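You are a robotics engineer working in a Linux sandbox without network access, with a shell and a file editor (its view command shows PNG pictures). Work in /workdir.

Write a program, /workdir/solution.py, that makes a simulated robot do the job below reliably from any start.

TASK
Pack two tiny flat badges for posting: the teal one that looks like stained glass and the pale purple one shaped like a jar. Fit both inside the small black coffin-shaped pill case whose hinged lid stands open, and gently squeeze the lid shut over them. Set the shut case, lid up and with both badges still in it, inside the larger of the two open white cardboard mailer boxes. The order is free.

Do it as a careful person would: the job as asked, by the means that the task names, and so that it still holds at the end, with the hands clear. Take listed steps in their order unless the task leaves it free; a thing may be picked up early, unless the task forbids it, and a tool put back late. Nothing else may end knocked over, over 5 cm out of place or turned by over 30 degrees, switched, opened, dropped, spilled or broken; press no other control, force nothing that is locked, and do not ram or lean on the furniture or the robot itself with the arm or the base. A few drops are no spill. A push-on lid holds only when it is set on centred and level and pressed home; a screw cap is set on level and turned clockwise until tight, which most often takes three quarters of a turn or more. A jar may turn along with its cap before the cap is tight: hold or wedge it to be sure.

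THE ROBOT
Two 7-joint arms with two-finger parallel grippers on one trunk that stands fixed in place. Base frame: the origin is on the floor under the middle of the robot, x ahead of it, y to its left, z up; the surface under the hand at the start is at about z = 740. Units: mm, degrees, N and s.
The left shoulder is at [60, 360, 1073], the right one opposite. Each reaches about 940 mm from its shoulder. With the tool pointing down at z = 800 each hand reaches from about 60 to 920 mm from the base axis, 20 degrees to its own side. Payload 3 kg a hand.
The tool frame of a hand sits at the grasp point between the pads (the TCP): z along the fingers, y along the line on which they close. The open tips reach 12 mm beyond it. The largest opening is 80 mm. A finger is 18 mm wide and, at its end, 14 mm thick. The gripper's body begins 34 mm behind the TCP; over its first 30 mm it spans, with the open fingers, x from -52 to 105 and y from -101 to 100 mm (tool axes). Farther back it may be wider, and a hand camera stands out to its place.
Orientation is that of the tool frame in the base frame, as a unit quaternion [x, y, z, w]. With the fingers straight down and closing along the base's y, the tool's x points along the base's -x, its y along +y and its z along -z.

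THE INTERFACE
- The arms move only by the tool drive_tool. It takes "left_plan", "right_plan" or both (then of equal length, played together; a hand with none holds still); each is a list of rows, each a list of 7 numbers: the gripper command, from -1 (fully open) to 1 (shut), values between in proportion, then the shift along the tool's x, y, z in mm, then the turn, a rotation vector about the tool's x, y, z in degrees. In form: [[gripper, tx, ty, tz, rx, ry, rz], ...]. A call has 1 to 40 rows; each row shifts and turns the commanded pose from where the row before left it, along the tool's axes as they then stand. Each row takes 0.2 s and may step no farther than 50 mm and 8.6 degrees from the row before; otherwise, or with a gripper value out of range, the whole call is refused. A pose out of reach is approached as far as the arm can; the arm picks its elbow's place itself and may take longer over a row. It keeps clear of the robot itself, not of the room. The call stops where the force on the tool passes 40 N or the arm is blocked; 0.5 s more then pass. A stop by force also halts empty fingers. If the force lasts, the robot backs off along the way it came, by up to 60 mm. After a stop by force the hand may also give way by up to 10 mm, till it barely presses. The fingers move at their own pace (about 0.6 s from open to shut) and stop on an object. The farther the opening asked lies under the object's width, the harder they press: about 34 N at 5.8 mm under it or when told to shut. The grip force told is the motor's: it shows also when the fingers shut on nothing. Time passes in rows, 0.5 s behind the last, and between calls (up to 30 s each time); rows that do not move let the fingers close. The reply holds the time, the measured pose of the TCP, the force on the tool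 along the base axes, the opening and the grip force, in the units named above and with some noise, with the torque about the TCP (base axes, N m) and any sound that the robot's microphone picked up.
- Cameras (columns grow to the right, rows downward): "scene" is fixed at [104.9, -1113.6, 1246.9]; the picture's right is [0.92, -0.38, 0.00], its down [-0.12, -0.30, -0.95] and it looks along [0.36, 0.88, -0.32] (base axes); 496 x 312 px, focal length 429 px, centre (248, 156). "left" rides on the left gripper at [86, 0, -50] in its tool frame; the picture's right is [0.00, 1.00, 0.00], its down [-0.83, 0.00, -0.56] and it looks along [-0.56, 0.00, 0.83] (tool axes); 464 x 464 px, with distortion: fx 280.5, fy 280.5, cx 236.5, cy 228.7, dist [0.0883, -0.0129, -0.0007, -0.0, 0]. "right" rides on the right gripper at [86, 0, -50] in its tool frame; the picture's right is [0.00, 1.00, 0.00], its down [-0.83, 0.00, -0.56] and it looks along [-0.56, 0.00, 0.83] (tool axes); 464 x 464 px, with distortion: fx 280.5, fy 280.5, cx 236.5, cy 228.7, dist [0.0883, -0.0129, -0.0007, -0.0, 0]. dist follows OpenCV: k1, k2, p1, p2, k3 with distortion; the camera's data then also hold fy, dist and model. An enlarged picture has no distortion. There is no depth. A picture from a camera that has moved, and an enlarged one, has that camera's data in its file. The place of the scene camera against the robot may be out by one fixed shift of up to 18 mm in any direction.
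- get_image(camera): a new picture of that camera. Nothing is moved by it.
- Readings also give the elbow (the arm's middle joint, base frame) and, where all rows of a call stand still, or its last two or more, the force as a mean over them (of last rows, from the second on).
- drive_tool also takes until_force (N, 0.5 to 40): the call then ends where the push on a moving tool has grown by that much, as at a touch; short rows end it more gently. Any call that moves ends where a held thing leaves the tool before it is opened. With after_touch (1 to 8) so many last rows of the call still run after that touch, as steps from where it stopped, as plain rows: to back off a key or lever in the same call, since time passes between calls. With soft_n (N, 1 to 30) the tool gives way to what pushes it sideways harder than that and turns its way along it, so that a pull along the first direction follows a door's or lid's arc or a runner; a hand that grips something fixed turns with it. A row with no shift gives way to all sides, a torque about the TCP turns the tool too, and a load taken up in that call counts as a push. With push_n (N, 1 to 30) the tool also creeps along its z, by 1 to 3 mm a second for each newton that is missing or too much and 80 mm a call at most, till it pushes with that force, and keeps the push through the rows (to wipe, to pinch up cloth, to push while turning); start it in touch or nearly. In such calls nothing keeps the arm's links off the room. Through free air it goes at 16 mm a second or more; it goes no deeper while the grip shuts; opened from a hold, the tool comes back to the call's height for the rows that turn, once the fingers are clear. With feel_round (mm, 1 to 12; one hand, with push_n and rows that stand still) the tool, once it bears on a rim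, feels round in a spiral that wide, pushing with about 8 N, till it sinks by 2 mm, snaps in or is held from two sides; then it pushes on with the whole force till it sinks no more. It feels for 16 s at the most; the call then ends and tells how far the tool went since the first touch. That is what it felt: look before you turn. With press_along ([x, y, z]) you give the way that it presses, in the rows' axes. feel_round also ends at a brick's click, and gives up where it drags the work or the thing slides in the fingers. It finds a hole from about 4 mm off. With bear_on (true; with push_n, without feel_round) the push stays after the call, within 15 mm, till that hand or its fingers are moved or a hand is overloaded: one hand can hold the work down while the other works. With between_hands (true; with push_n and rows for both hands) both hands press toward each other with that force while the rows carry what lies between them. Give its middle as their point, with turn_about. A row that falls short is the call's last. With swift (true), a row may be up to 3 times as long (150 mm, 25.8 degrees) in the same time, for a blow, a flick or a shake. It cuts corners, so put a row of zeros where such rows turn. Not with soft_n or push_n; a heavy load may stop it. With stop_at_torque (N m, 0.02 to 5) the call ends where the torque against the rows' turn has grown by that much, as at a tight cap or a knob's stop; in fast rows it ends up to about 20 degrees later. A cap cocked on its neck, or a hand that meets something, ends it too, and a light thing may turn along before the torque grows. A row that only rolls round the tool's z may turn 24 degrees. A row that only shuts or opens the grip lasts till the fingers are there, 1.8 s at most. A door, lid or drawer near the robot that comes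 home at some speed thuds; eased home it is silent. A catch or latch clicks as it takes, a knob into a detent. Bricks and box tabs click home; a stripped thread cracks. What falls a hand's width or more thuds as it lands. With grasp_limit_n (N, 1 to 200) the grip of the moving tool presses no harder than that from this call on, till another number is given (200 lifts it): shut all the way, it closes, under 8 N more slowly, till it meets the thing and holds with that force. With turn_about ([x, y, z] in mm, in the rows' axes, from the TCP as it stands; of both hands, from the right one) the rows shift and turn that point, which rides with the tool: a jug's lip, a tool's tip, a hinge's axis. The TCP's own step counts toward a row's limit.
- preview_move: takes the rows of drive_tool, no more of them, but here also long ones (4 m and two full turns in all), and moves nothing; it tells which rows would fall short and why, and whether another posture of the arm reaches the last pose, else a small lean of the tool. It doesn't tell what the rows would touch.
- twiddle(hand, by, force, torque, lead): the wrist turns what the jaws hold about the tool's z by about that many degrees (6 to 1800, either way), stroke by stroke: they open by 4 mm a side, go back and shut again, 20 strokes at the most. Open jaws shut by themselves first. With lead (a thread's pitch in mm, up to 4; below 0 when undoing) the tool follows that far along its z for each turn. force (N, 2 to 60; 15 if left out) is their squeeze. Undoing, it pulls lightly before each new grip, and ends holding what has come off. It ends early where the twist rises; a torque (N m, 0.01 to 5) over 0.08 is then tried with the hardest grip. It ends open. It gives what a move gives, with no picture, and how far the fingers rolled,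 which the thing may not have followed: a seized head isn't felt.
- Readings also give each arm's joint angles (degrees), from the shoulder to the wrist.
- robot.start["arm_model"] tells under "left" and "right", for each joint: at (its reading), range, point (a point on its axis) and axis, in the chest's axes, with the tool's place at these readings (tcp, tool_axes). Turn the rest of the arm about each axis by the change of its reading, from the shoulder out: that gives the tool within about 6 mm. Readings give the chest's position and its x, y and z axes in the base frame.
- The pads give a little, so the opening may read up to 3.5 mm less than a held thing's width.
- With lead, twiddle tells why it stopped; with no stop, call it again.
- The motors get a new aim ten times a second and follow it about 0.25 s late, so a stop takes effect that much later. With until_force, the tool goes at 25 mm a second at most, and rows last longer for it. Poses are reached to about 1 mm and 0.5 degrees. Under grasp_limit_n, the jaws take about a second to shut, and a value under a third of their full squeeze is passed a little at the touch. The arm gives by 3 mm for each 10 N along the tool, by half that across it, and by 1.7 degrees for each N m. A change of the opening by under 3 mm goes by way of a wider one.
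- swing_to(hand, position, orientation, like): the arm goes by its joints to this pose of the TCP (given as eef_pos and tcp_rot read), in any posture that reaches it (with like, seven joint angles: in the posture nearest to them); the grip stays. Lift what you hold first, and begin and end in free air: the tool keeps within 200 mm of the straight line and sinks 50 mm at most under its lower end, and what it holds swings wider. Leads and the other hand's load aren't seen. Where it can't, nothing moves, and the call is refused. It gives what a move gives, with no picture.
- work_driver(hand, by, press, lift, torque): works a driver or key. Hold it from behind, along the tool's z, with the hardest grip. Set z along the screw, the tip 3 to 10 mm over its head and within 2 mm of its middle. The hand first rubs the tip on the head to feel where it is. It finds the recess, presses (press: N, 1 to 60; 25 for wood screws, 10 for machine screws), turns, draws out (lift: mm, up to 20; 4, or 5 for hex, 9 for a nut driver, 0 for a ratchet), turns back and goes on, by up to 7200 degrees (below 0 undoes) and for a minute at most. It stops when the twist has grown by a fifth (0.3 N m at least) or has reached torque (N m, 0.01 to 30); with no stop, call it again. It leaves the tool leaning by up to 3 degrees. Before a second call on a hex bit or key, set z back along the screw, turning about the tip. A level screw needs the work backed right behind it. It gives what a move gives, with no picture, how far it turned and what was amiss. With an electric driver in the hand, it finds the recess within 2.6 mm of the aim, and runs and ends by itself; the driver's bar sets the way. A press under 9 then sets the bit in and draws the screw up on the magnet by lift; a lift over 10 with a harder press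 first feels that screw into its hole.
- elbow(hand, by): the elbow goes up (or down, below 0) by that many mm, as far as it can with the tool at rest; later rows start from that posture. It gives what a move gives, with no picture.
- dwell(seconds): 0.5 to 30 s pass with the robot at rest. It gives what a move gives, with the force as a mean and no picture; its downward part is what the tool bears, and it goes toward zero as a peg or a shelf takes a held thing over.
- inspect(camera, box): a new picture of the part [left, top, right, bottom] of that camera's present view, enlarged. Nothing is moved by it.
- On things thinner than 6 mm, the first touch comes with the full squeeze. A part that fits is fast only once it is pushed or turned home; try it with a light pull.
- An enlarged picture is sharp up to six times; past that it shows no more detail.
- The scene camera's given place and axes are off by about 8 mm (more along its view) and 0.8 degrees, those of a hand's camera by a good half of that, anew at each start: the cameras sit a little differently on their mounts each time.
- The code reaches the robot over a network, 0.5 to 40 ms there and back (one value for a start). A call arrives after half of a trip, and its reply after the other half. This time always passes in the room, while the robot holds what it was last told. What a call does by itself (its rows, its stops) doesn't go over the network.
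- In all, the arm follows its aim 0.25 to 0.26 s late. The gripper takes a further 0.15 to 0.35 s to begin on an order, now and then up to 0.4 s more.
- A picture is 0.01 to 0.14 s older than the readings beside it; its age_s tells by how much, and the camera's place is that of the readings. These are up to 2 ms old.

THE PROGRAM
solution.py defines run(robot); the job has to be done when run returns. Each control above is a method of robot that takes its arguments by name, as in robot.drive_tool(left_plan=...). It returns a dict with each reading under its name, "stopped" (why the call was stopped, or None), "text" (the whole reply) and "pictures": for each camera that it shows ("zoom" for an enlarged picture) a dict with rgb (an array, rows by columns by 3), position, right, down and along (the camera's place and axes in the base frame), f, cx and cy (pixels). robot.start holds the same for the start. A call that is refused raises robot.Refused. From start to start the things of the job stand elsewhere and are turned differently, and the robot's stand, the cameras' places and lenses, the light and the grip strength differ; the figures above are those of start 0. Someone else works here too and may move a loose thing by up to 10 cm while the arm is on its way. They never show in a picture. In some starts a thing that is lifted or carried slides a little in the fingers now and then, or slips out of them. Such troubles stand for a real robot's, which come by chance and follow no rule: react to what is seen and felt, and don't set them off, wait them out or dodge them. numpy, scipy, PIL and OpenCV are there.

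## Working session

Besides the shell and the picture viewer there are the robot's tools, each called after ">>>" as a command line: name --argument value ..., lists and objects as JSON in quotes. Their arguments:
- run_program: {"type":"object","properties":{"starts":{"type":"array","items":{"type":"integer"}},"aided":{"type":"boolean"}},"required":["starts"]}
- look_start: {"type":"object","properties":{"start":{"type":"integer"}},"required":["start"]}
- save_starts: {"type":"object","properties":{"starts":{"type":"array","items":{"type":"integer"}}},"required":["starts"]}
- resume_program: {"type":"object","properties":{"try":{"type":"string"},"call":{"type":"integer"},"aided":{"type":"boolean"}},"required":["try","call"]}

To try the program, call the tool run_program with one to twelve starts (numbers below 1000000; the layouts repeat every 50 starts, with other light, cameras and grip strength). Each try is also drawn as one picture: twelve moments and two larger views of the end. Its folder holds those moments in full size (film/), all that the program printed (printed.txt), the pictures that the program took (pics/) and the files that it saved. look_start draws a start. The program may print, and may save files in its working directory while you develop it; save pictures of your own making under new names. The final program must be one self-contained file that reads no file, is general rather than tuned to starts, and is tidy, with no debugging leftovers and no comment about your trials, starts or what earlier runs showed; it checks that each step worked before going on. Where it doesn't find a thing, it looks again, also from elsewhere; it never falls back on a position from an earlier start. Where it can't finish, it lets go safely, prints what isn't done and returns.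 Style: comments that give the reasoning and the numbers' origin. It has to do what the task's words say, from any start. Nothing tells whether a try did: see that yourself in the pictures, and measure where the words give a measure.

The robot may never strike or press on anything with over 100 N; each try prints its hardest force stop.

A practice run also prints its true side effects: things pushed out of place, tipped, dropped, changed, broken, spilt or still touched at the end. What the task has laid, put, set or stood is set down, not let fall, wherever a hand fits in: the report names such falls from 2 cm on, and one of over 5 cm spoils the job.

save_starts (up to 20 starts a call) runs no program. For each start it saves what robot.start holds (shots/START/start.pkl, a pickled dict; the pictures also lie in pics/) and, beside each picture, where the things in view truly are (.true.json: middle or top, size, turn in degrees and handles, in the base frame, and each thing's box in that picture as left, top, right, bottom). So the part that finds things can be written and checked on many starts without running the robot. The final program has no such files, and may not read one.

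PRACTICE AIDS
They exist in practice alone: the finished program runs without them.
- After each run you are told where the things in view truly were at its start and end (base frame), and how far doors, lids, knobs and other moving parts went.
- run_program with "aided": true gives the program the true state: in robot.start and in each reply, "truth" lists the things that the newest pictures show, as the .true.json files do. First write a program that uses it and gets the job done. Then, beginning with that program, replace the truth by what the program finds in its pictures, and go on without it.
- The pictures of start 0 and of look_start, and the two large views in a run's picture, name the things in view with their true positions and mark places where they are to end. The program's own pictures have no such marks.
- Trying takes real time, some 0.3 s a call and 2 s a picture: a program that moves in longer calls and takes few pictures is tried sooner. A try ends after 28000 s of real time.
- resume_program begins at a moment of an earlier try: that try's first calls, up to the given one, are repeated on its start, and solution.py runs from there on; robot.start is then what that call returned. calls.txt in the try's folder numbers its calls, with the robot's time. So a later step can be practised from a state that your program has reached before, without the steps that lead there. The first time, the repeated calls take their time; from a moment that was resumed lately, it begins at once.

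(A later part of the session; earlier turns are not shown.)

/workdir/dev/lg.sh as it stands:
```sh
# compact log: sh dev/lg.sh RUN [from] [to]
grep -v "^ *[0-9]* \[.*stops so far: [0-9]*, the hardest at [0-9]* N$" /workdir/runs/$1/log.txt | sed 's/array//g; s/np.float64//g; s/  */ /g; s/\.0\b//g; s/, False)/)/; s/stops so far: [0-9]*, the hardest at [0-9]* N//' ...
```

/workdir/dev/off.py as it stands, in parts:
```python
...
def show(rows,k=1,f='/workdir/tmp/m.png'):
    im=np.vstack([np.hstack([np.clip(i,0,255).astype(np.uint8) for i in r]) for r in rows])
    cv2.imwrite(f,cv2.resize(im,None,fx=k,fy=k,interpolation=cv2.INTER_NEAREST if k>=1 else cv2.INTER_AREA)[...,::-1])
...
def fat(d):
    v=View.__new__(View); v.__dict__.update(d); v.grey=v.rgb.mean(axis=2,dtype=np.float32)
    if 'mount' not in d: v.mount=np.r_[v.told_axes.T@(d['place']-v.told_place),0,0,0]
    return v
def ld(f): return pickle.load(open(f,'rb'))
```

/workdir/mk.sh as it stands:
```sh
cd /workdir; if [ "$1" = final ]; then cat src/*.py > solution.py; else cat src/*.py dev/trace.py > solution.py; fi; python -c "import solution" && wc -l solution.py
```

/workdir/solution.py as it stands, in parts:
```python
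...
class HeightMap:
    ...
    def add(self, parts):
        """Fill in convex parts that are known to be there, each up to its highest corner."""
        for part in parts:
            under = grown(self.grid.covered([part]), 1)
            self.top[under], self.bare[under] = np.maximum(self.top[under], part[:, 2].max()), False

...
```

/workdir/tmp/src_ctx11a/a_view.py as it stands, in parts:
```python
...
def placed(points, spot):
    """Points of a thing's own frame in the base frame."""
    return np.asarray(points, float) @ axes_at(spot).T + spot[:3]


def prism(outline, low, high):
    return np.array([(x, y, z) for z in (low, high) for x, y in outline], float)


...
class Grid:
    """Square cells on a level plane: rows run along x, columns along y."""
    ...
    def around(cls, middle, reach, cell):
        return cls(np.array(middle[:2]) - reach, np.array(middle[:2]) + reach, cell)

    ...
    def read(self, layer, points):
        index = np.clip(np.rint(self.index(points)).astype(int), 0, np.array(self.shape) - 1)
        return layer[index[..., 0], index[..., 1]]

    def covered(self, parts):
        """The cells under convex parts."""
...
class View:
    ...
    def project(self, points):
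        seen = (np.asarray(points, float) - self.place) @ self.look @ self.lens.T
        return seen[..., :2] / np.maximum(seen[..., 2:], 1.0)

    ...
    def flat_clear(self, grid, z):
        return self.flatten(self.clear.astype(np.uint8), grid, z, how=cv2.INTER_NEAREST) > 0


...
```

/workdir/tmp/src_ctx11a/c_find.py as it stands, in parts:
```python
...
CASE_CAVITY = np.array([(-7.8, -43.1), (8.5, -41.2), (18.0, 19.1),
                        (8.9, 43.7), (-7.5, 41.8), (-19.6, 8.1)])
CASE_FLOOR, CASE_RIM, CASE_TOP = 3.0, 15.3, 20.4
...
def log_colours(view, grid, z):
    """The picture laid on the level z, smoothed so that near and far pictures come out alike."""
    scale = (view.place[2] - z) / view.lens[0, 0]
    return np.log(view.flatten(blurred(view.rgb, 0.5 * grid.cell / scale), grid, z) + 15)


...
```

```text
truly, parts that move: pill case lid turns from 0 (shut) to 115 (open) degrees: 115 at the start, 0 to 115 on the way, -0 at the end; right dust flap of the large white mailer box turns from 0 (shut) to 200 (open) degrees: 125 at the start, 125 to 125 on the way, 125 at the end; lid of the large white mailer box turns from 0 (shut) to 205 (open) degrees: 192.4 at the start, 192.4 to 192.5 on the way, 192.5 at the end; tuck of the large white mailer box turns from 0 (shut) to 90 (open) degrees: 86 at the start, 86 to 86 on the way, 86 at the end; pen button slides from 0 (shut) to 5 (open) mm: -0 at the start, -0 to -0 on the way, -0 at the end; key ring turns from -80 (shut) to 80 (open) degrees: -0.1 at the start, -0.1 to 0 on the way, 0 at the end; key ring turns from -80 (shut) to 80 (open) degrees: 0 at the start, 0 to 0 on the way, 0 at the end; key ring turns from -80 (shut) to 80 (open) degrees: -0.1 at the start, -0.1 to -0.1 on the way, -0.1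 at the end
Setback: the teal badge does not show in the case.
Setback: the jar badge is not where it was.
Setback: the jar badge has slid in the fingers.
Setback: the jar badge is not where it was.
Done.

start 382: the program ran to its end; ended at 258 s after 149 calls; force stops 0; side effects: none; picture: runs/038_start382/film.png
truly, at the start (base frame, mm): stained glass badge middle [410.0, -121.0, 741.0], turned -30.0 degrees; hinged pill case middle [553.0, 74.0, 748.0], turned 161.0 degrees; skull jar badge middle [407.0, -180.0, 741.0], turned 150.0 degrees; pill case lid middle [583.0, 65.0, 772.0], turned to 115.0 degrees (shut 0.0, open 115.0); large white mailer box top [750.0, -211.0, 762.0], turned -132.0 degrees; spider pen middle [456.0, 202.0, 747.0], turned -95.0 degrees; bookmark middle [485.0, 173.0, 745.0], turned -90.0 degrees; right dust flap of the large white mailer box middle [687.0, -277.0, 844.0], turned to 125.0 degrees (shut 0.0, open 200.0); pen button middle [529.0, 197.0, 746.0], slid to -0.0 (shut 0.0, open 5.0); feather page marker middle [451.0, 187.0, 743.0], turned -90.0 degrees; feather page marker middle [452.0, 184.0, 742.0], turned -90.0 degrees; sticky note pack middle [460.0, 246.0, 744.0], turned -90.0 degrees; lid of the large white mailer box middle [672.0, -140.0, 817.0], turned to 192.4 degrees (shut 0.0, open 205.0); feather page marker middle [454.0, 179.0, 741.0], turned -90.0 degrees; heart box lid middle [420.0, 31.0, 786.0], turned -90.0 degrees; skull charm middle [521.0, 234.0, 743.0], turned -90.0 degrees
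truly, at the end (base frame, mm): stained glass badge middle [756.0, -205.0, 766.0], turned 155.0 degrees; hinged pill case middle [754.0, -213.0, 770.0], turned -26.0 degrees; pill case lid middle [754.0, -211.0, 781.0], turned to -0.0 degrees (shut 0.0, open 115.0); coffin box lid middle [459.0, 348.0, 782.0], turned -90.0 degrees; printed zip pouch middle [455.0, 506.0, 756.0], its own corners [[398.0, 591.0, 753.0], [370.0, 430.0, 754.0], [548.0, 401.0, 759.0], [557.0, 633.0, 757.0]], 97% lying open; cat keychain middle [451.0, -598.0, 742.0], turned -90.0 degrees; key ring middle [504.0, -606.0, 742.0], turned to 0.0 degrees (shut -80.0, open 80.0); coffin box middle [459.0, 348.0, 759.0], turned -90.0 degrees; skeleton sock middle [467.0, 619.0, 747.0], its own corners [[399.0, 647.0, 741.0], [344.0, 517.0, 738.0], [629.0, 602.0, 747.0], [641.0, 670.0, 742.0]], 100% lying open; back long flap of the tall grey carton middle [672.0, 736.0, 976.0], turned to 91.0 degrees (shut 0.0, open 200.0); ghost earrings on card middle [435.0, 293.0, 747.0], turned -90.0 degrees; postage stamp badge middle [550.0, -500.0, 741.0], turned -90.0 degrees; oval ghost plaque middle [470.0, -800.0, 742.0], turned -90.0 degrees; skeleton hand on backing card middle [613.0, 514.0, 743.0], turned -90.0 degrees; potion bottle ornament middle [597.0, 378.0, 748.0], turned -90.0 degrees; potion bottle ornament middle [603.0, 394.0, 744.0], turned -90.0 degrees
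truly, parts that move: pill case lid turns from 0 (shut) to 115 (open) degrees: 115 at the start, 0 to 115 on the way, -0 at the end; right dust flap of the large white mailer box turns from 0 (shut) to 200 (open) degrees: 125 at the start, 125 to 125 on the way, 125 at the end; pen button slides from 0 (shut) to 5 (open) mm: -0 at the start, -0 to -0 on the way, -0 at the end; lid of the large white mailer box turns from 0 (shut) to 205 (open) degrees: 192.4 at the start, 192.4 to 192.7 on the way, 192.7 at the end; key ring turns from -80 (shut) to 80 (open) degrees: -0.1 at the start, -0.1 to 0 on the way, 0 at the end; back long flap of the tall grey carton turns from 0 (shut) to 200 (open) degrees: 91 at the start, 91 to 91 on the way, 91 at the end; right end flap of the tall grey carton turns from 0 (shut) to 200 (open) degrees: 100 at the start, 100 to 100 on the way, 100 at the end; tuck of the large white mailer box turns from 0 (shut) to 90 (open) degrees: 86 at the start, 86 to 86 on the way, 86 at the end
Setback: the right hand met something at [574.  79. 762.].
Setback: the pill case is not where it was.
Done.
```

```bash
cd /workdir; sh dev/lg.sh 038_start379 | grep -v "level\|drag None" | cut -c1-175 | awk '/jar badge slipped/{f=1} f' | head -64
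```

```text
 !! the jar badge slipped out of the fingers
#151 look_round jar badge
 lies_in False ([546, 137, 751], -33, 90)
 lies_in False ([546, 137, 751], -33, 90)
 lies_in False ([546, 137, 751], -33, 90)
 163 sight jar badge None ([546, 137, 751], -33, 90)
#163 survey
 fallen None
 [559. 127.7 740. 228.1 115. ] {} [ 699.8 -160.9 760.6 47.7]
#210 squeeze_lid
 way right 95 0 -25 80 15
 213 sight pill case [559.4 126.9 740. 227.9 115. ] 0.84 ([559, 126, 748], -125, 0, 114.9)
 230 sight pill case [562. 128.6 740. 226.5 0. ] 0.74 ([560, 129, 748], -129, 0, 10.5)
 !! the lid did not click
#230 squeeze_lid
 way right 95 0 -25 80 17
 233 sight pill case [563.8 128.3 740. 224.8 0. ] 0.91 ([560, 129, 748], -129, 0, 10.5)
 250 sight pill case [564.4 130.1 740. 224.5 0. ] 0.72 ([561, 132, 748], -131, 0, 10)
 !! the lid did not click
#250 squeeze_lid
 way right -85 0 25 80 10
 253 sight pill case [561.8 132.9 740. 223.3 0. ] 0.74 ([561, 132, 748], -131, 0, 10)
 270 sight pill case [564.1 134.3 740. 221.7 0. ] 0.86 ([562, 134, 748], -131, 0, 9.6)
 !! the lid did not click
#270 squeeze_lid
 way right 95 0 -25 80 28
 273 sight pill case [566.5 131.8 740. 222. 0. ] 0.92 ([562, 134, 748], -131, 0, 9.6)
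 290 sight pill case [566.4 134.7 740. 222. 0. ] 0.76 ([564, 136, 748], -134, 0, 9)
 !! the lid did not click
#290 squeeze_lid
 way right -85 0 25 80 12
 293 sight pill case [565.7 137.5 740. 218.7 0. ] 0.69 ([564, 136, 748], -134, 0, 9)
 310 sight pill case [565. 139.3 740. 220.8 0. ] 0.86 ([564, 139, 748], -132, 0, 7.8)
 !! the lid did not click
#310 squeeze_lid
 way right -85 0 25 80 16
 313 sight pill case [566.1 141. 740. 220.1 0. ] 0.67 ([564, 139, 748], -132, 0, 7.8)
 324 [568, 124, 766] 33.8 heard: click
 328 sight pill case [566.1 141.5 740. 225. 0. ] 0.77 ([565, 141, 748], -129, 0, -0)
#328 lift_case
 way right -99 0 0 58 14
 331 sight pill case [566.2 142.6 740. 227.3 0. ] 0.58 ([565, 141, 748], -129, 0, -0)
 grip [572.5 140.2 762.3] 39.9
#337 stow_case right
 342 box (([ 700. , -160.6, 760.6, 47.8]), (0.8072289156626506))
 slid None
 !! the case has slid in the fingers
#342 put_down right
 348 [572.6, 140.5, 762.3] 40 stopped in row 16 (rig..touch
 352 sight pill case [565.8 143.8 740. 229.2 0. ] 0.61 ([565, 143, 748], -128, 0, 0.1)
#352 lift_case
 way right 81 0 0 58 12
 355 sight pill case [566.1 143.6 740. 225.4 0. ] 0.93 ([565, 143, 748], -128, 0, 0.1)
 grip [571.6 142. 761.4] 40.2
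#361 stow_case right
 366 box (([ 700.1, -160.8, 760.5, 47.8]), (0.8181818181818182))
 slid 2.5
 368 box (([ 700.3, -160.9, 761.2, 47.8]), (0.6901408450704225))
 slid 1.5
 371 [705.6, -155.1, 797.8] 40.2 stopped in row 22 (rig..touch
 in box True ([702, -161, 770], -25, 0, -0)
```

```bash
cd /workdir && grep -n "^def lies_in" -B1 -A22 src/c_find.py; for r in 02 030 031 032 033 034 035 037 038; do echo $r $(cat runs/$r*/printed.txt | grep -c "does not show in the case") of $(ls -d runs/$r* | wc -l); done
```

```text
364-
365:def lies_in(case, kind, view):
366-    """Whether the case's black tray shows this badge's own colour. Some 110 square mm of the one
367-    are teal and 230 of the other lavender; glare on the empty tray is neither."""
368-    grid, z = Grid.around(case, 70, 0.5), case[2] + CASE_FLOOR + 3
369-    colours, clear = log_colours(view, grid, z), view.flat_clear(grid, z)
370-    tray = grid.covered([placed(prism(CASE_CAVITY, 0, 0), case)]) & clear
371-    if not tray.any():
372-        return False
373-    light = colours.mean(axis=2)
374-    colours -= np.median(colours[clear & (light >= np.median(light[clear]))], axis=0)
375-    (red, green, blue), light = cv2.split(colours), colours.mean(axis=2)
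376-    if kind == TEAL:
377-        return np.sum(tray & (green > red + 0.2) & (light > -1.3)) * grid.cell ** 2 > 30
378-    return np.sum(tray & (blue > green + 0.08) & (red > green - 0.04) & (light > -0.9)) * grid.cell ** 2 > 60
02 10 of 48
030 0 of 2
031 3 of 8
032 1 of 12
033 1 of 12
034 1 of 8
035 0 of 6
037 3 of 12
038 2 of 10
```

```bash
cd /workdir && sh dev/lg.sh 038_start379 | grep -v "level\|drag None" | cut -c1-165 | awk '/jar badge slipped/{exit} {print}' | tail -24; awk '$1>=145 && $1<=152' runs/038_start379/moves.txt | cut -c1-170
```

```text
 107 sight pill case [568.2 111.3 740. 228.1 115. ] 0.9 ([568, 110, 748], -125, 0, 114.8)
 117 sight pill case [559.1 126.7 740. 228.1 115. ] 0.85 ([559, 126, 748], -125, 0, 114.9)
#117 pick_badge teal badge right
 120 sight teal badge [342. -90.4 740. -11. ] ([343, -90, 741], -10, 0)
 way 0 0 38
 124 [342, -91, 752.4] 37.6 stopped in row 11 (rig..touch
 grip [341.9 -91.1 752.4] 18.3
 slid 1
#128 lay_badge right
 way right 178 0 0 26 22
 131 sight pill case [559. 126.5 740. 228.3 115. ] 0.99 ([559, 126, 748], -125, 0, 114.9)
 slid 0.5
 135 [564.1, 122.9, 755.3] 18.3 stopped in row 25 (rig..touch
 139 sight pill case [558.9 126.2 740. 228.3 115. ] 0.98 ([559, 126, 748], -125, 0, 114.9)
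 lies_in True ([565, 123, 744], 47, 0)
#139 pick_badge jar badge right
 142 sight jar badge [510.4 97.1 740. 47.6] ([511, 99, 741], -120, 0)
 way 0 0 38
 146 [510.4, 97.4, 752.3] 38.3 stopped in row 15 (rig..touch
 grip [510.4 97.5 752.3] 15.7
 slid 2
#150 lay_badge right
 way right 178 0 0 26 22
 151 [563.3, 123.3, 832.4] 0.3 stopped in row 8 (right hand): the held thing left the tool; the commanded pose is now the measured one
145 220.2 r 7 [510.4, 97.4, 757.3] 38.3 0.0 [0.0, -1.0, 0.7] [32, 45, 13, 103, -17, 33, 8]
146 223.8 r 28 [510.4, 97.4, 752.3] 38.3 0.0 [-0.1, 0.3, -0.2] [32, 45, 13, 102, -17, 33, 8] stopped in row 15 (rig..touch
147 226.6 r 4 [510.4, 97.5, 752.3] 15.7 9.9 [-0.4, 0.0, 0.5] [32, 45, 13, 102, -17, 33, 8]
148 228.1 r 5 [510.1, 97.3, 777.0] 15.7 9.9 [-0.5, -0.3, 0.7] [31, 42, 14, 104, -16, 35, 8]
149 229.0 r 2 [510.6, 96.4, 792.3] 15.7 9.8 [0.3, -0.1, -1.1] [31, 40, 14, 104, -16, 36, 7]
151 232.0 r 8 [563.3, 123.3, 832.4] 0.3 0.0 [-0.7, -0.2, -0.6] [31, 44, 14, 90, -14, 46, 5] stopped in row 8 (right hand): the held thing left the tool; the commanded pos
152 237.1 r 21 [419.6, -618.4, 1081.9] 80.2 0.1 [-0.6, 0.3, 0.4] [-15, -19, -18, 137, -7, 61, -30]
```

```bash
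cd /workdir && cat > dev/r3.py <<'E'
exec(open('/workdir/dev/off.py').read())
import re
ims=[]
for f in sorted(glob.glob('/workdir/runs/03[1-8]*/log.txt')):
    L=open(f).read().split('\n')
    for i,l in enumerate(L):
        if 'does not show in the case' in l:
            n=int(re.search(r'(\d+) sight',L[i-2]).group(1)); name,vs,near,case,_=ld(os.path.dirname(f)+f'/{n:03d}_sight.pkl'); v=fat(vs[0])
            grid,z=Grid.around(case,70,0.5),case[2]+CASE_FLOOR+3
            c,clear=log_colours(v,grid,z),v.flat_clear(grid,z); tray=grid.covered([placed(prism(CASE_CAVITY,0,0),case)])&clear
            light=c.mean(axis=2); c-=np.median(c[clear&(light>=np.median(light[clear]))],axis=0); (r,g,b),light=cv2.split(c),c.mean(axis=2)
            print(f[14:26],l[10:20],[int(np.sum(tray&(g>r+a)&(light>t))/4) for a,t in ((.2,-1.3),(.2,-1.6),(.2,-2),(.15,-1.3),(.15,-1.6),(.12,-1.6))])
            u=v.project(case[None,:3])[0].astype(int); ims.append(cv2.resize(cv2.getRectSubPix(v.rgb,(110,110),tuple(map(float,u))),(180,180)))
ims+= [ims[0]*0]*(-len(ims)%6); show([ims[k:k+6] for k in range(0,len(ims),6)])
E
python dev/r3.py
```

```text
031_start185 teal badge [21, 23, 23, 39, 42, 58]
031_start186 teal badge [1, 5, 7, 4, 12, 26]
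031_start187 jar badge  [12, 20, 23, 14, 25, 28]
032_start313 teal badge [3, 5, 5, 18, 20, 60]
033_start317 teal badge [14, 17, 21, 26, 31, 49]
034_start355 jar badge  [22, 24, 26, 26, 30, 36]
037_start363 teal badge [0, 6, 8, 1, 8, 13]
037_start367 teal badge [13, 21, 27, 27, 36, 50]
037_start370 teal badge [28, 32, 35, 60, 66, 103]
038_start368 teal badge [24, 26, 27, 38, 42, 52]
038_start381 teal badge [20, 23, 25, 50, 53, 90]
```

View /workdir/tmp/m.png

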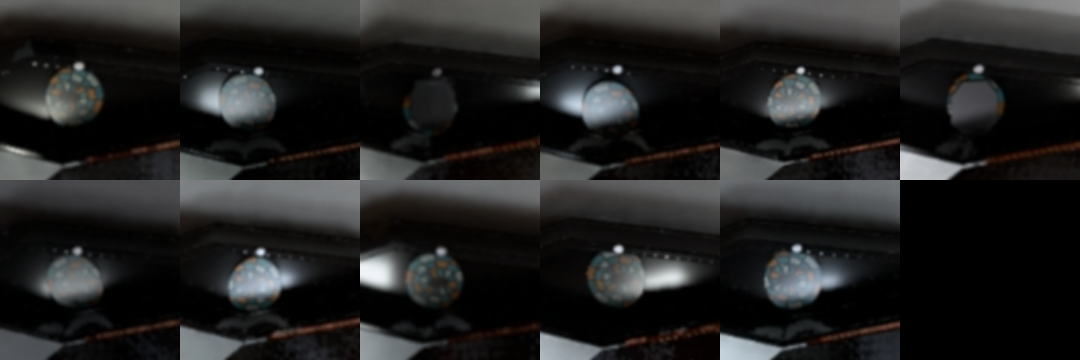

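```bash
cd /workdir && sh mk.sh final && python - <<'E'
import ast,re,collections
s=open('solution.py').read(); t=ast.parse(s)
uses=collections.Counter()
for n in ast.walk(t):
    if isinstance(n,ast.Name) and isinstance(n.ctx,ast.Load): uses[n.id]+=1
    if isinstance(n,ast.Attribute) and isinstance(n.ctx,ast.Load): uses[n.attr]+=1
defs=set()
for n in ast.walk(t):
    if isinstance(n,(ast.FunctionDef,ast.ClassDef)): defs.add(n.name)
    if isinstance(n,ast.Name) and isinstance(n.ctx,ast.Store): defs.add(n.id)
    if isinstance(n,ast.Attribute) and isinstance(n.ctx,ast.Store): defs.add(n.attr)
    if isinstance(n,(ast.Import,ast.ImportFrom)): defs|={(a.asname or a.name).split('.')[0] for a in n.names}
print('unused',[d for d in defs if not uses[d] and not d.startswith('_')])
for f in ast.walk(t):
    if isinstance(f,ast.FunctionDef):
        names={n.id for n in ast.walk(f) if isinstance(n,ast.Name) and isinstance(n.ctx,ast.Load)}
        st={n.id for n in ast.walk(f) if isinstance(n,ast.Name) and isinstance(n.ctx,ast.Store)}|{a.arg for a in f.args.args}
        if x:=[a for a in st-names if a not in('_','self','cls')]: print('local unused',f.name,x)
print('long',[i for i,l in enumerate(s.split('\n'),1) if len(l)>110])
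for i,l in enumerate(s.split('\n'),1):
    if re.search(r'\b(trial|runs?|truth|debug|TODO|open\(|pickle|practice|seed|tuned|tested)\b',l) or 'print(' in l: print(i,l.strip()[:115])
E
grep -n "^def detour" -A22 solution.py; cp -r src tmp/src_ctx11b; cp solution.py tmp/solution_ctx11b.py
```

```text
1960 solution.py
unused ['run']
long []
106 """Square cells on a level plane: rows run along x, columns along y."""
365 def misses(trial):
366 points = np.vstack(parts_at(trial))
485 # head and +x to its front, the side with the catch; the hinge runs along the back of the leg.
1492 print(f"The {kind} shows nowhere else, so it lies in the case, hidden or face down.")
1933 print(f"Setback: {why}.")
1950 print(f"Could not clear the {hand.name} hand: {why}.")
1953 def run(robot):
1960 print("Not done: " + "; ".join(undone) + "." if undone else "Done.")
1173:def detour(room, start, end):
1174-    """Poses some 60 mm apart on a way from start to end that keeps a load over low ground, where it
1175-    does no harm and can be picked up again if it slips. A mm over tall things counts as 30, and as
1176-    less and less out to 100 mm from them, which is as far as the hand sticks out."""
1177-    mesh = room.grid.point(np.argwhere(np.ones(room.grid.shape)[::15, ::15]) * 15)
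1178-    mesh = mesh[mesh[:, 0] < max(start.tcp[0], end.tcp[0])]  # beyond both ends the reach may not do
1179-    places = np.vstack([start.tcp[:2], end.tcp[:2], mesh])
1180-    lengths = np.linalg.norm(places[:, None] - places, axis=2)
1181-    weights = np.interp(room.grid.read(room.low, (places[:, None] + places) / 2), (0, 40, 100), (30, 6, 1))
1182-    weights = (2 * weights + weights.diagonal() + weights.diagonal()[:, None]) / 4  # its middle and ends
1183-    costs = (lengths * weights + 3) * (lengths < 70)  # 3 mm for each stop favour the longer stages
1184-    _, onward = dijkstra(costs, indices=1, return_predecessors=True)
1185-    path = [0]
1186-    while onward[path[-1]] > 1:
1187-        path.append(onward[path[-1]])
1188-    height = min(start.tcp[2], end.tcp[2])
1189-    return [start, *[replace(start.mixed(end, k / len(path)), tcp=np.r_[places[node], height])
1190-                     for k, node in enumerate(path[1:], 1)], end]
1191-
1192-
1193-# ---------------------------------------------------------------- the hands
1194-
1195-# Where each camera looks the table over from, at z = 1090: x, y, and the tool's yaw and pitch.
```

```bash
cd /workdir && wc -l solution.py && cmp solution.py tmp/solution_ctx11b.py && echo same && grep -n "open(\|pickle\|truth" solution.py | head; ls runs | tail -3
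```

```text
1960 solution.py
same
1075:def is_open(*arguments):
1661:        if not all(is_open(ways, case, hands, self.room, margin) for ways, hands in needs):
1669:        if badge is None or is_open(BADGE_WAYS, badge, self.hands, self.room.beside([], badge[2]), 4):
1671:        return (is_open(NUDGE_WAYS, badge, self.hands, self.room.beside(case_parts(case)), 4)
1672:                or not is_open(NUDGE_WAYS, badge, self.hands, self.room, 4))
1677:        hands = [hand for hand in holders or self.hands if is_open(LAY_WAYS, case, [hand], self.room, margin)]
1681:        return [hand for hand in hands if is_open(BADGE_WAYS, self.loose[kind], [hand], room, min(margin, 4))]
1683:    def in_the_open(self, badge):
1685:        return (self.case is None or np.linalg.norm(badge[:2] - self.case[:2]) > 110) and is_open(
1691:            return not is_open(LIFT_WAYS, self.case, self.hands, self.room, 2.0)
038_start380
038_start381
038_start382
```

>>> run_program --starts '[40,41,42,43,44,45,46,47,48,49]' --aided false

```text
start 40: the program ran to its end; ended at 309 s after 180 calls; force stops 0; side effects: none; picture: runs/039_start40/film.png
truly, at the start (base frame, mm): stained glass badge middle [371.0, -190.0, 741.0], turned 11.0 degrees; hinged pill case middle [599.0, 66.0, 748.0], turned 161.0 degrees; skull jar badge middle [405.0, -159.0, 741.0], turned -121.0 degrees; pill case lid middle [629.0, 56.0, 772.0], turned to 115.0 degrees (shut 0.0, open 115.0); large white mailer box top [750.0, -211.0, 762.0], turned -132.0 degrees; right dust flap of the large white mailer box middle [687.0, -277.0, 844.0], turned to 125.0 degrees (shut 0.0, open 200.0); lid of the large white mailer box middle [672.0, -140.0, 817.0], turned to 192.4 degrees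 (shut 0.0, open 205.0); tuck of the large white mailer box middle [628.0, -100.0, 806.0], turned to 86.0 degrees (shut 0.0, open 90.0); jointed skeleton toy middle [651.0, 325.0, 774.0], turned -90.0 degrees; plush bat middle [727.0, 186.0, 793.0]; skeleton arm middle [650.0, 275.0, 753.0], turned to 0.8 degrees (shut -45.0, open 45.0); skeleton leg middle [592.0, 286.0, 753.0], turned to 9.3 degrees (shut -45.0, open 45.0); skeleton leg middle [588.0, 311.0, 754.0], turned to -15.0 degrees (shut -45.0, open 45.0); sealed tube of pins middle [636.0, 217.0, 756.0], turned -65.0 degrees; skeleton arm middle [647.0, 351.0, 756.0], turned to 0.0 degrees (shut -45.0, open 45.0); wrapped planner middle [667.0, 277.0, 746.0], turned -90.0 degrees
truly, at the end (base frame, mm): hinged pill case middle [751.0, -214.0, 770.0], turned -25.0 degrees; pill case lid middle [751.0, -212.0, 781.0], turned to -0.0 degrees (shut 0.0, open 115.0); coffin box lid middle [459.0, 348.0, 782.0], turned -90.0 degrees; printed zip pouch middle [455.0, 506.0, 756.0], its own corners [[398.0, 591.0, 753.0], [370.0, 430.0, 754.0], [548.0, 401.0, 759.0], [557.0, 633.0, 757.0]], 97% lying open; cat keychain middle [451.0, -598.0, 742.0], turned -90.0 degrees; key ring middle [504.0, -606.0, 742.0], turned to 0.0 degrees (shut -80.0, open 80.0); coffin box middle [459.0, 348.0, 759.0], turned -90.0 degrees; skeleton sock middle [467.0, 619.0, 747.0], its own corners [[399.0, 647.0, 741.0], [344.0, 517.0, 738.0], [629.0, 602.0, 747.0], [641.0, 670.0, 742.0]], 100% lying open; ghost earrings on card middle [435.0, 293.0, 747.0], turned -90.0 degrees; postage stamp badge middle [550.0, -500.0, 741.0], turned -90.0 degrees; oval ghost plaque middle [470.0, -800.0, 742.0], turned -90.0 degrees; skeleton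 hand on backing card middle [613.0, 514.0, 743.0], turned -90.0 degrees; potion bottle ornament middle [597.0, 378.0, 748.0], turned -90.0 degrees; rag doll charm middle [542.0, 303.0, 747.0], turned -90.0 degrees; skeleton sock middle [479.0, 677.0, 741.0], its own corners [[387.0, 717.0, 742.0], [332.0, 600.0, 708.0], [646.0, 630.0, 746.0], [658.0, 719.0, 743.0]], 100% lying open; potion bottle ornament middle [635.0, 382.0, 746.0], turned -90.0 degrees
truly, parts that move: pill case lid turns from 0 (shut) to 115 (open) degrees: 115 at the start, 0 to 115 on the way, -0 at the end; right dust flap of the large white mailer box turns from 0 (shut) to 200 (open) degrees: 125 at the start, 125 to 125 on the way, 125 at the end; lid of the large white mailer box turns from 0 (shut) to 205 (open) degrees: 192.4 at the start, 192.4 to 192.4 on the way, 192.4 at the end; tuck of the large white mailer box turns from 0 (shut) to 90 (open) degrees: 86 at the start, 86 to 86 on the way, 86 at the end; skeleton arm turns from -45 (shut) to 45 (open) degrees: 0.8 at the start, 0.8 to 0.8 on the way, 0.8 at the end; skeleton leg turns from -45 (shut) to 45 (open) degrees: 9.3 at the start, 9.3 to 9.3 on the way, 9.3 at the end; skeleton leg turns from -45 (shut) to 45 (open) degrees: -15 at the start, -15 to -15 on the way, -15 at the end; skeleton arm turns from -45 (shut) to 45 (open) degrees: 0 at the start, 0 to 0 on the way, 0 at the end
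Setback: the jar badge has slid in the fingers.
Done.

start 41: the program ran to its end; ended at 532 s after 350 calls; force stops 0; side effects: none; picture: runs/039_start41/film.png
truly, at the start (base frame, mm): stained glass badge middle [528.0, -334.0, 741.0], turned 38.0 degrees; hinged pill case middle [658.0, 149.0, 748.0], turned 159.0 degrees; skull jar badge middle [412.0, -90.0, 741.0], turned -159.0 degrees; pill case lid middle [687.0, 138.0, 772.0], turned to 115.0 degrees (shut 0.0, open 115.0); large white mailer box top [750.0, -161.0, 762.0], turned -132.0 degrees; right dust flap of the large white mailer box middle [687.0, -227.0, 844.0], turned to 125.0 degrees (shut 0.0, open 200.0); lid of the large white mailer box middle [672.0, -90.0, 817.0], turned to 192.4 degrees (shut 0.0, open 205.0); tuck of the large white mailer box middle [628.0, -50.0, 806.0], turned to 86.0 degrees (shut 0.0, open 90.0); coffin box lid middle [459.0, 398.0, 782.0], turned -90.0 degrees; small coffin box lid middle [685.0, -389.0, 772.0], turned -90.0 degrees; pen button middle [529.0, 247.0, 746.0], slid to -0.0 (shut 0.0, open 5.0); skull charm middle [521.0, 284.0, 743.0], turned -90.0 degrees; spider pen middle [456.0, 252.0, 747.0], turned -95.0 degrees; sticky note pack middle [460.0, 296.0, 744.0], turned -90.0 degrees; skeleton leg middle [592.0, 336.0, 753.0], turned to 9.3 degrees (shut -45.0, open 45.0); rag doll charm middle [542.0, 353.0, 747.0], turned -90.0 degrees
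truly, at the end (base frame, mm): stained glass badge middle [620.0, 142.0, 744.0], turned -54.0 degrees; hinged pill case middle [623.0, 146.0, 748.0], turned 146.0 degrees; skull jar badge middle [555.0, -107.0, 760.0], turned -171.0 degrees; pill case lid middle [649.0, 130.0, 772.0], turned to 115.0 degrees (shut 0.0, open 115.0); coffin box lid middle [459.0, 398.0, 782.0], turned -90.0 degrees; printed zip pouch middle [455.0, 556.0, 756.0], its own corners [[398.0, 641.0, 753.0], [370.0, 480.0, 754.0], [548.0, 451.0, 759.0], [557.0, 683.0, 757.0]], 97% lying open; coffin box middle [459.0, 398.0, 759.0], turned -90.0 degrees; cat keychain middle [451.0, -548.0, 742.0], turned -90.0 degrees; key ring middle [504.0, -556.0, 742.0], turned to 0.0 degrees (shut -80.0, open 80.0); ghost earrings on card middle [435.0, 343.0, 747.0], turned -90.0 degrees; oval ghost plaque middle [470.0, -750.0, 742.0], turned -90.0 degrees; rag doll charm middle [542.0, 353.0, 747.0], turned -90.0 degrees; potion bottle ornament middle [597.0, 428.0, 748.0], turned -90.0 degrees; potion bottle ornament middle [603.0, 444.0, 744.0], turned -90.0 degrees; sticky note pack middle [460.0, 296.0, 744.0], turned -90.0 degrees; skeleton leg middle [588.0, 361.0, 754.0], turned to -15.0 degrees (shut -45.0, open 45.0)
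truly, parts that move: pill case lid turns from 0 (shut) to 115 (open) degrees: 115 at the start, 115 to 115 on the way, 115 at the end; right dust flap of the large white mailer box turns from 0 (shut) to 200 (open) degrees: 125 at the start, 125 to 125 on the way, 125 at the end; lid of the large white mailer box turns from 0 (shut) to 205 (open) degrees: 192.4 at the start, 192.4 to 192.5 on the way, 192.5 at the end; tuck of the large white mailer box turns from 0 (shut) to 90 (open) degrees: 86 at the start, 86 to 86 on the way, 86 at the end; pen button slides from 0 (shut) to 5 (open) mm: -0 at the start, -0 to -0 on the way, -0 at the end; skeleton leg turns from -45 (shut) to 45 (open) degrees: 9.3 at the start, -15 to 9.3 on the way, -15 at the end; skeleton leg turns from -45 (shut) to 45 (open) degrees: 9.3 at the start, 9.3 to 9.3 on the way, 9.3 at the end; skeleton leg turns from -45 (shut) to 45 (open) degrees: -15 at the start, -15 to -15 on the way, -15 at the end
Setback: the teal badge has slid in the fingers.
Setback: the jar badge slipped out of the fingers.
Setback: the fingers shut to 0.0 mm, which is not the jar badge.
Not done: the jar badge is not in the case; the lid is not shut; the case is not in the mailer.

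start 42: the program ran to its end; ended at 295 s after 172 calls; force stops 0; side effects: none; picture: runs/039_start42/film.png
truly, at the start (base frame, mm): stained glass badge middle [479.0, -389.0, 741.0], turned -88.0 degrees; hinged pill case middle [605.0, 77.0, 748.0], turned -111.0 degrees; skull jar badge middle [601.0, 22.0, 741.0], turned -137.0 degrees; pill case lid middle [616.0, 107.0, 772.0], turned to 115.0 degrees (shut 0.0, open 115.0); large white mailer box top [750.0, -211.0, 762.0], turned -132.0 degrees; right dust flap of the large white mailer box middle [687.0, -277.0, 844.0], turned to 125.0 degrees (shut 0.0, open 200.0); lid of the large white mailer box middle [672.0, -140.0, 817.0], turned to 192.4 degrees (shut 0.0, open 205.0); tuck of the large white mailer box middle [628.0, -100.0, 806.0], turned to 86.0 degrees (shut 0.0, open 90.0); large white mailer box middle [750.0, -211.0, 794.0], turned -132.0 degrees; left dust flap of the large white mailer box middle [804.0, -149.0, 848.0], turned to 96.0 degrees (shut 0.0, open 200.0); gridded measuring board middle [714.0, -185.0, 752.0], turned -85.0 degrees; tuck of the brown mailer box middle [845.0, -384.0, 884.0], turned to 78.0 degrees (shut 0.0, open 90.0); small coffin box lid middle [685.0, -439.0, 772.0], turned -90.0 degrees; coffin box lid middle [459.0, 348.0, 782.0], turned -90.0 degrees; right dust flap of the brown mailer box middle [778.0, -446.0, 810.0], turned to 96.0 degrees (shut 0.0, open 200.0); skeleton leg middle [592.0, 286.0, 753.0], turned to 9.3 degrees (shut -45.0, open 45.0)
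truly, at the end (base frame, mm): stained glass badge middle [753.0, -206.0, 766.0], turned 138.0 degrees; hinged pill case middle [752.0, -212.0, 770.0], turned -24.0 degrees; skull jar badge middle [753.0, -205.0, 769.0], turned 166.0 degrees; pill case lid middle [752.0, -210.0, 781.0], turned to -0.0 degrees (shut 0.0, open 115.0); coffin box lid middle [459.0, 348.0, 782.0], turned -90.0 degrees; printed zip pouch middle [455.0, 506.0, 756.0], its own corners [[398.0, 591.0, 753.0], [370.0, 430.0, 754.0], [548.0, 401.0, 759.0], [557.0, 633.0, 757.0]], 97% lying open; cat keychain middle [451.0, -598.0, 742.0], turned -90.0 degrees; key ring middle [504.0, -606.0, 742.0], turned to 0.0 degrees (shut -80.0, open 80.0); coffin box middle [459.0, 348.0, 759.0], turned -90.0 degrees; skeleton sock middle [467.0, 619.0, 747.0], its own corners [[399.0, 647.0, 741.0], [344.0, 517.0, 738.0], [629.0, 602.0, 747.0], [641.0, 670.0, 742.0]], 100% lying open; back long flap of the tall grey carton middle [672.0, 736.0, 976.0], turned to 91.0 degrees (shut 0.0, open 200.0); ghost earrings on card middle [435.0, 293.0, 747.0], turned -90.0 degrees; postage stamp badge middle [550.0, -500.0, 741.0], turned -90.0 degrees; oval ghost plaque middle [470.0, -800.0, 742.0], turned -90.0 degrees; skeleton hand on backing card middle [613.0, 514.0, 743.0], turned -90.0 degrees; potion bottle ornament middle [597.0, 378.0, 748.0], turned -90.0 degrees
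truly, parts that move: pill case lid turns from 0 (shut) to 115 (open) degrees: 115 at the start, -0 to 115 on the way, -0 at the end; right dust flap of the large white mailer box turns from 0 (shut) to 200 (open) degrees: 125 at the start, 125 to 125 on the way, 125 at the end; lid of the large white mailer box turns from 0 (shut) to 205 (open) degrees: 192.4 at the start, 192.4 to 192.9 on the way, 192.9 at the end; tuck of the large white mailer box turns from 0 (shut) to 90 (open) degrees: 86 at the start, 86 to 86 on the way, 86 at the end; left dust flap of the large white mailer box turns from 0 (shut) to 200 (open) degrees: 96 at the start, 96 to 96 on the way, 96 at the end; tuck of the brown mailer box turns from 0 (shut) to 90 (open) degrees: 78 at the start, 78 to 78 on the way, 78 at the end; right dust flap of the brown mailer box turns from 0 (shut) to 200 (open) degrees: 96 at the start, 96 to 96 on the way, 96 at the end; skeleton leg turns from -45 (shut) to 45 (open) degrees: 9.3 at the start, 9.3 to 9.3 on the way, 9.3 at the end
Setback: the right hand met something at [607.  94. 762.].
Setback: the pill case is not where it was.
Done.

start 43: the program ran to its end; ended at 254 s after 151 calls; force stops 0; side effects: none; picture: runs/039_start43/film.png
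truly, at the start (base frame, mm): stained glass badge middle [360.0, -276.0, 741.0], turned 170.0 degrees; hinged pill case middle [558.0, 122.0, 748.0], turned -49.0 degrees; skull jar badge middle [346.0, -20.0, 741.0], turned -72.0 degrees; pill case lid middle [536.0, 145.0, 772.0], turned to 115.0 degrees (shut 0.0, open 115.0); large white mailer box top [700.0, -161.0, 762.0], turned -132.0 degrees; right dust flap of the large white mailer box middle [637.0, -227.0, 844.0], turned to 125.0 degrees (shut 0.0, open 200.0); jointed skeleton toy middle [601.0, 375.0, 774.0], turned -90.0 degrees; plush bat middle [677.0, 236.0, 793.0]; tuck of the brown mailer box middle [795.0, -334.0, 884.0], turned to 78.0 degrees (shut 0.0, open 90.0); skeleton arm middle [600.0, 325.0, 753.0], turned to 0.8 degrees (shut -45.0, open 45.0); skeleton arm middle [597.0, 401.0, 756.0], turned to 0.0 degrees (shut -45.0, open 45.0); hooded figurine middle [753.0, 432.0, 814.0], turned -90.0 degrees; skeleton leg middle [542.0, 336.0, 753.0], turned to 9.3 degrees (shut -45.0, open 45.0); skeleton leg middle [538.0, 361.0, 754.0], turned to -15.0 degrees (shut -45.0, open 45.0); sealed tube of pins middle [586.0, 267.0, 756.0], turned -65.0 degrees; wrapped planner middle [617.0, 327.0, 746.0], turned -90.0 degrees
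truly, at the end (base frame, mm): hinged pill case middle [704.0, -166.0, 770.0], turned -25.0 degrees; pill case lid middle [703.0, -164.0, 781.0], turned to -0.0 degrees (shut 0.0, open 115.0); coffin box lid middle [409.0, 398.0, 782.0], turned -90.0 degrees; printed zip pouch middle [405.0, 556.0, 756.0], its own corners [[348.0, 641.0, 753.0], [320.0, 480.0, 754.0], [498.0, 451.0, 759.0], [507.0, 683.0, 757.0]], 97% lying open; coffin box middle [409.0, 398.0, 759.0], turned -90.0 degrees; key ring middle [454.0, -556.0, 742.0], turned to 0.0 degrees (shut -80.0, open 80.0); cat keychain middle [401.0, -548.0, 742.0], turned -90.0 degrees; potion bottle ornament middle [547.0, 428.0, 748.0], turned -90.0 degrees; ghost earrings on card middle [385.0, 343.0, 747.0], turned -90.0 degrees; potion bottle ornament middle [553.0, 444.0, 744.0], turned -90.0 degrees; rag doll charm middle [492.0, 353.0, 747.0], turned -90.0 degrees; oval ghost plaque middle [420.0, -750.0, 742.0], turned -90.0 degrees; skeleton leg middle [538.0, 361.0, 754.0], turned to -15.0 degrees (shut -45.0, open 45.0); potion bottle ornament middle [585.0, 432.0, 746.0], turned -90.0 degrees; skeleton hand on backing card middle [563.0, 565.0, 743.0], turned -90.0 degrees; postal scale tare button middle [614.0, -605.0, 759.0], slid to -0.0 (shut 0.0, open 2.0)
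truly, parts that move: pill case lid turns from 0 (shut) to 115 (open) degrees: 115 at the start, 0 to 115 on the way, -0 at the end; right dust flap of the large white mailer box turns from 0 (shut) to 200 (open) degrees: 125 at the start, 125 to 125 on the way, 125 at the end; tuck of the brown mailer box turns from 0 (shut) to 90 (open) degrees: 78 at the start, 78 to 78 on the way, 78 at the end; skeleton arm turns from -45 (shut) to 45 (open) degrees: 0.8 at the start, 0.8 to 0.8 on the way, 0.8 at the end; skeleton arm turns from -45 (shut) to 45 (open) degrees: 0 at the start, 0 to 0 on the way, 0 at the end; skeleton leg turns from -45 (shut) to 45 (open) degrees: 9.3 at the start, 9.3 to 9.3 on the way, 9.3 at the end; skeleton leg turns from -45 (shut) to 45 (open) degrees: -15 at the start, -15 to -15 on the way, -15 at the end; skeleton leg turns from -45 (shut) to 45 (open) degrees: -15 at the start, -15 to 9.3 on the way, -15 at the end
Done.

start 44: the program ran to its end; ended at 434 s after 238 calls; force stops 0; side effects: none; picture: runs/039_start44/film.png
truly, at the start (base frame, mm): stained glass badge middle [448.0, -324.0, 741.0], turned -95.0 degrees; hinged pill case middle [583.0, 39.0, 748.0], turned -114.0 degrees; pill case lid middle [595.0, 68.0, 772.0], turned to 115.0 degrees (shut 0.0, open 115.0); large white mailer box top [750.0, -211.0, 762.0], turned -132.0 degrees; right dust flap of the large white mailer box middle [687.0, -277.0, 844.0], turned to 125.0 degrees (shut 0.0, open 200.0); sealed tube of pins middle [636.0, 217.0, 756.0], turned -65.0 degrees; plush bat middle [727.0, 186.0, 793.0]; pen button middle [529.0, 197.0, 746.0], slid to -0.0 (shut 0.0, open 5.0); bookmark middle [485.0, 173.0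, 745.0], turned -90.0 degrees; skull charm middle [521.0, 234.0, 743.0], turned -90.0 degrees; string doll middle [658.0, 185.0, 752.0], turned -90.0 degrees; lid of the large white mailer box middle [672.0, -140.0, 817.0], turned to 192.4 degrees (shut 0.0, open 205.0); skeleton leg middle [592.0, 286.0, 753.0], turned to 9.3 degrees (shut -45.0, open 45.0); spider pen middle [456.0, 202.0, 747.0], turned -95.0 degrees; zombie charm middle [537.0, 264.0, 741.0], turned -90.0 degrees; tuck of the brown mailer box middle [845.0, -384.0, 884.0], turned to 78.0 degrees (shut 0.0, open 90.0)
truly, at the end (base frame, mm): hinged pill case middle [748.0, -204.0, 770.0], turned 153.0 degrees; pill case lid middle [748.0, -206.0, 781.0], turned to -0.0 degrees (shut 0.0, open 115.0); coffin box lid middle [459.0, 348.0, 782.0], turned -90.0 degrees; printed zip pouch middle [455.0, 506.0, 756.0], its own corners [[398.0, 591.0, 753.0], [370.0, 430.0, 754.0], [548.0, 401.0, 759.0], [557.0, 633.0, 757.0]], 97% lying open; cat keychain middle [451.0, -598.0, 742.0], turned -90.0 degrees; key ring middle [504.0, -606.0, 742.0], turned to 0.0 degrees (shut -80.0, open 80.0); coffin box middle [459.0, 348.0, 759.0], turned -90.0 degrees; skeleton sock middle [467.0, 619.0, 747.0], its own corners [[399.0, 647.0, 741.0], [344.0, 517.0, 738.0], [629.0, 602.0, 747.0], [641.0, 670.0, 742.0]], 100% lying open; ghost earrings on card middle [435.0, 293.0, 747.0], turned -90.0 degrees; postage stamp badge middle [550.0, -500.0, 741.0], turned -90.0 degrees; oval ghost plaque middle [470.0, -800.0, 742.0], turned -90.0 degrees; skeleton hand on backing card middle [613.0, 514.0, 743.0], turned -90.0 degrees; potion bottle ornament middle [597.0, 378.0, 748.0], turned -90.0 degrees; potion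 bottle ornament middle [603.0, 394.0, 744.0], turned -90.0 degrees; rag doll charm middle [542.0, 303.0, 747.0], turned -90.0 degrees; skeleton sock middle [479.0, 677.0, 741.0], its own corners [[387.0, 717.0, 742.0], [332.0, 600.0, 708.0], [646.0, 630.0, 746.0], [658.0, 719.0, 743.0]], 100% lying open
truly, parts that move: pill case lid turns from 0 (shut) to 115 (open) degrees: 115 at the start, 0 to 115 on the way, -0 at the end; right dust flap of the large white mailer box turns from 0 (shut) to 200 (open) degrees: 125 at the start, 125 to 125 on the way, 125 at the end; pen button slides from 0 (shut) to 5 (open) mm: -0 at the start, -0 to -0 on the way, -0 at the end; lid of the large white mailer box turns from 0 (shut) to 205 (open) degrees: 192.4 at the start, 192.4 to 193 on the way, 193 at the end; skeleton leg turns from -45 (shut) to 45 (open) degrees: 9.3 at the start, 9.3 to 9.3 on the way, 9.3 at the end; tuck of the brown mailer box turns from 0 (shut) to 90 (open) degrees: 78 at the start, 78 to 78 on the way, 78 at the end; skeleton arm turns from -45 (shut) to 45 (open) degrees: 0.8 at the start, 0.8 to 0.8 on the way, 0.8 at the end; key ring turns from -80 (shut) to 80 (open) degrees: -0.1 at the start, -0.1 to 0 on the way, 0 at the end
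Setback: the case has slid in the fingers.
Setback: the pill case slipped out of the fingers.
Setback: the case has slid in the fingers.
Done.

start 45: the program ran to its end; ended at 286 s after 167 calls; force stops 0; side effects: none; picture: runs/039_start45/film.png
truly, at the start (base frame, mm): stained glass badge middle [401.0, -219.0, 741.0], turned -52.0 degrees; hinged pill case middle [562.0, 154.0, 748.0], turned -144.0 degrees; pill case lid middle [587.0, 174.0, 772.0], turned to 115.0 degrees (shut 0.0, open 115.0); large white mailer box top [750.0, -111.0, 762.0], turned -132.0 degrees; right dust flap of the large white mailer box middle [687.0, -177.0, 844.0], turned to 125.0 degrees (shut 0.0, open 200.0); lid of the large white mailer box middle [672.0, -40.0, 817.0], turned to 192.4 degrees (shut 0.0, open 205.0); heart box lid middle [420.0, 131.0, 786.0], turned -90.0 degrees; tuck of the large white mailer box middle [628.0, 0.0, 806.0], turned to 86.0 degrees (shut 0.0, open 90.0); key ring middle [448.0, 240.0, 742.0], turned to -0.1 degrees (shut -80.0, open 80.0); heart box middle [420.0, 131.0, 761.0], turned -90.0 degrees; bookmark middle [485.0, 273.0, 745.0], turned -90.0 degrees; spider pen middle [456.0, 302.0, 747.0], turned -95.0 degrees; feather page marker middle [454.0, 279.0, 741.0], turned -90.0 degrees; feather page marker middle [451.0, 287.0, 743.0], turned -90.0 degrees; feather page marker middle [452.0, 284.0, 742.0], turned -90.0 degrees; web heart keychain middle [392.0, 227.0, 742.0], turned -90.0 degrees
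truly, at the end (base frame, mm): hinged pill case middle [753.0, -100.0, 770.0], turned 154.0 degrees; pill case lid middle [753.0, -102.0, 781.0], turned to -0.0 degrees (shut 0.0, open 115.0); coffin box lid middle [459.0, 448.0, 782.0], turned -90.0 degrees; coffin box middle [459.0, 448.0, 759.0], turned -90.0 degrees; ghost earrings on card middle [435.0, 393.0, 747.0], turned -90.0 degrees; oval ghost plaque middle [470.0, -700.0, 742.0], turned -90.0 degrees; printed zip pouch middle [455.0, 606.0, 756.0], its own corners [[398.0, 691.0, 753.0], [370.0, 530.0, 754.0], [548.0, 501.0, 759.0], [557.0, 733.0, 757.0]], 97% lying open; cat keychain middle [451.0, -498.0, 742.0], turned -90.0 degrees; sticky note pack middle [460.0, 346.0, 744.0], turned -90.0 degrees; rag doll charm middle [542.0, 403.0, 747.0], turned -90.0 degrees; key ring middle [504.0, -506.0, 742.0], turned to 0.0 degrees (shut -80.0, open 80.0); skeleton leg middle [588.0, 411.0, 754.0], turned to -15.0 degrees (shut -45.0, open 45.0); potion bottle ornament middle [597.0, 478.0, 748.0], turned -90.0 degrees; zombie charm middle [537.0, 364.0, 741.0], turned -90.0 degrees; spider pen middle [456.0, 302.0, 747.0], turned -95.0 degrees; skull charm middle [521.0, 334.0, 743.0], turned -90.0 degrees
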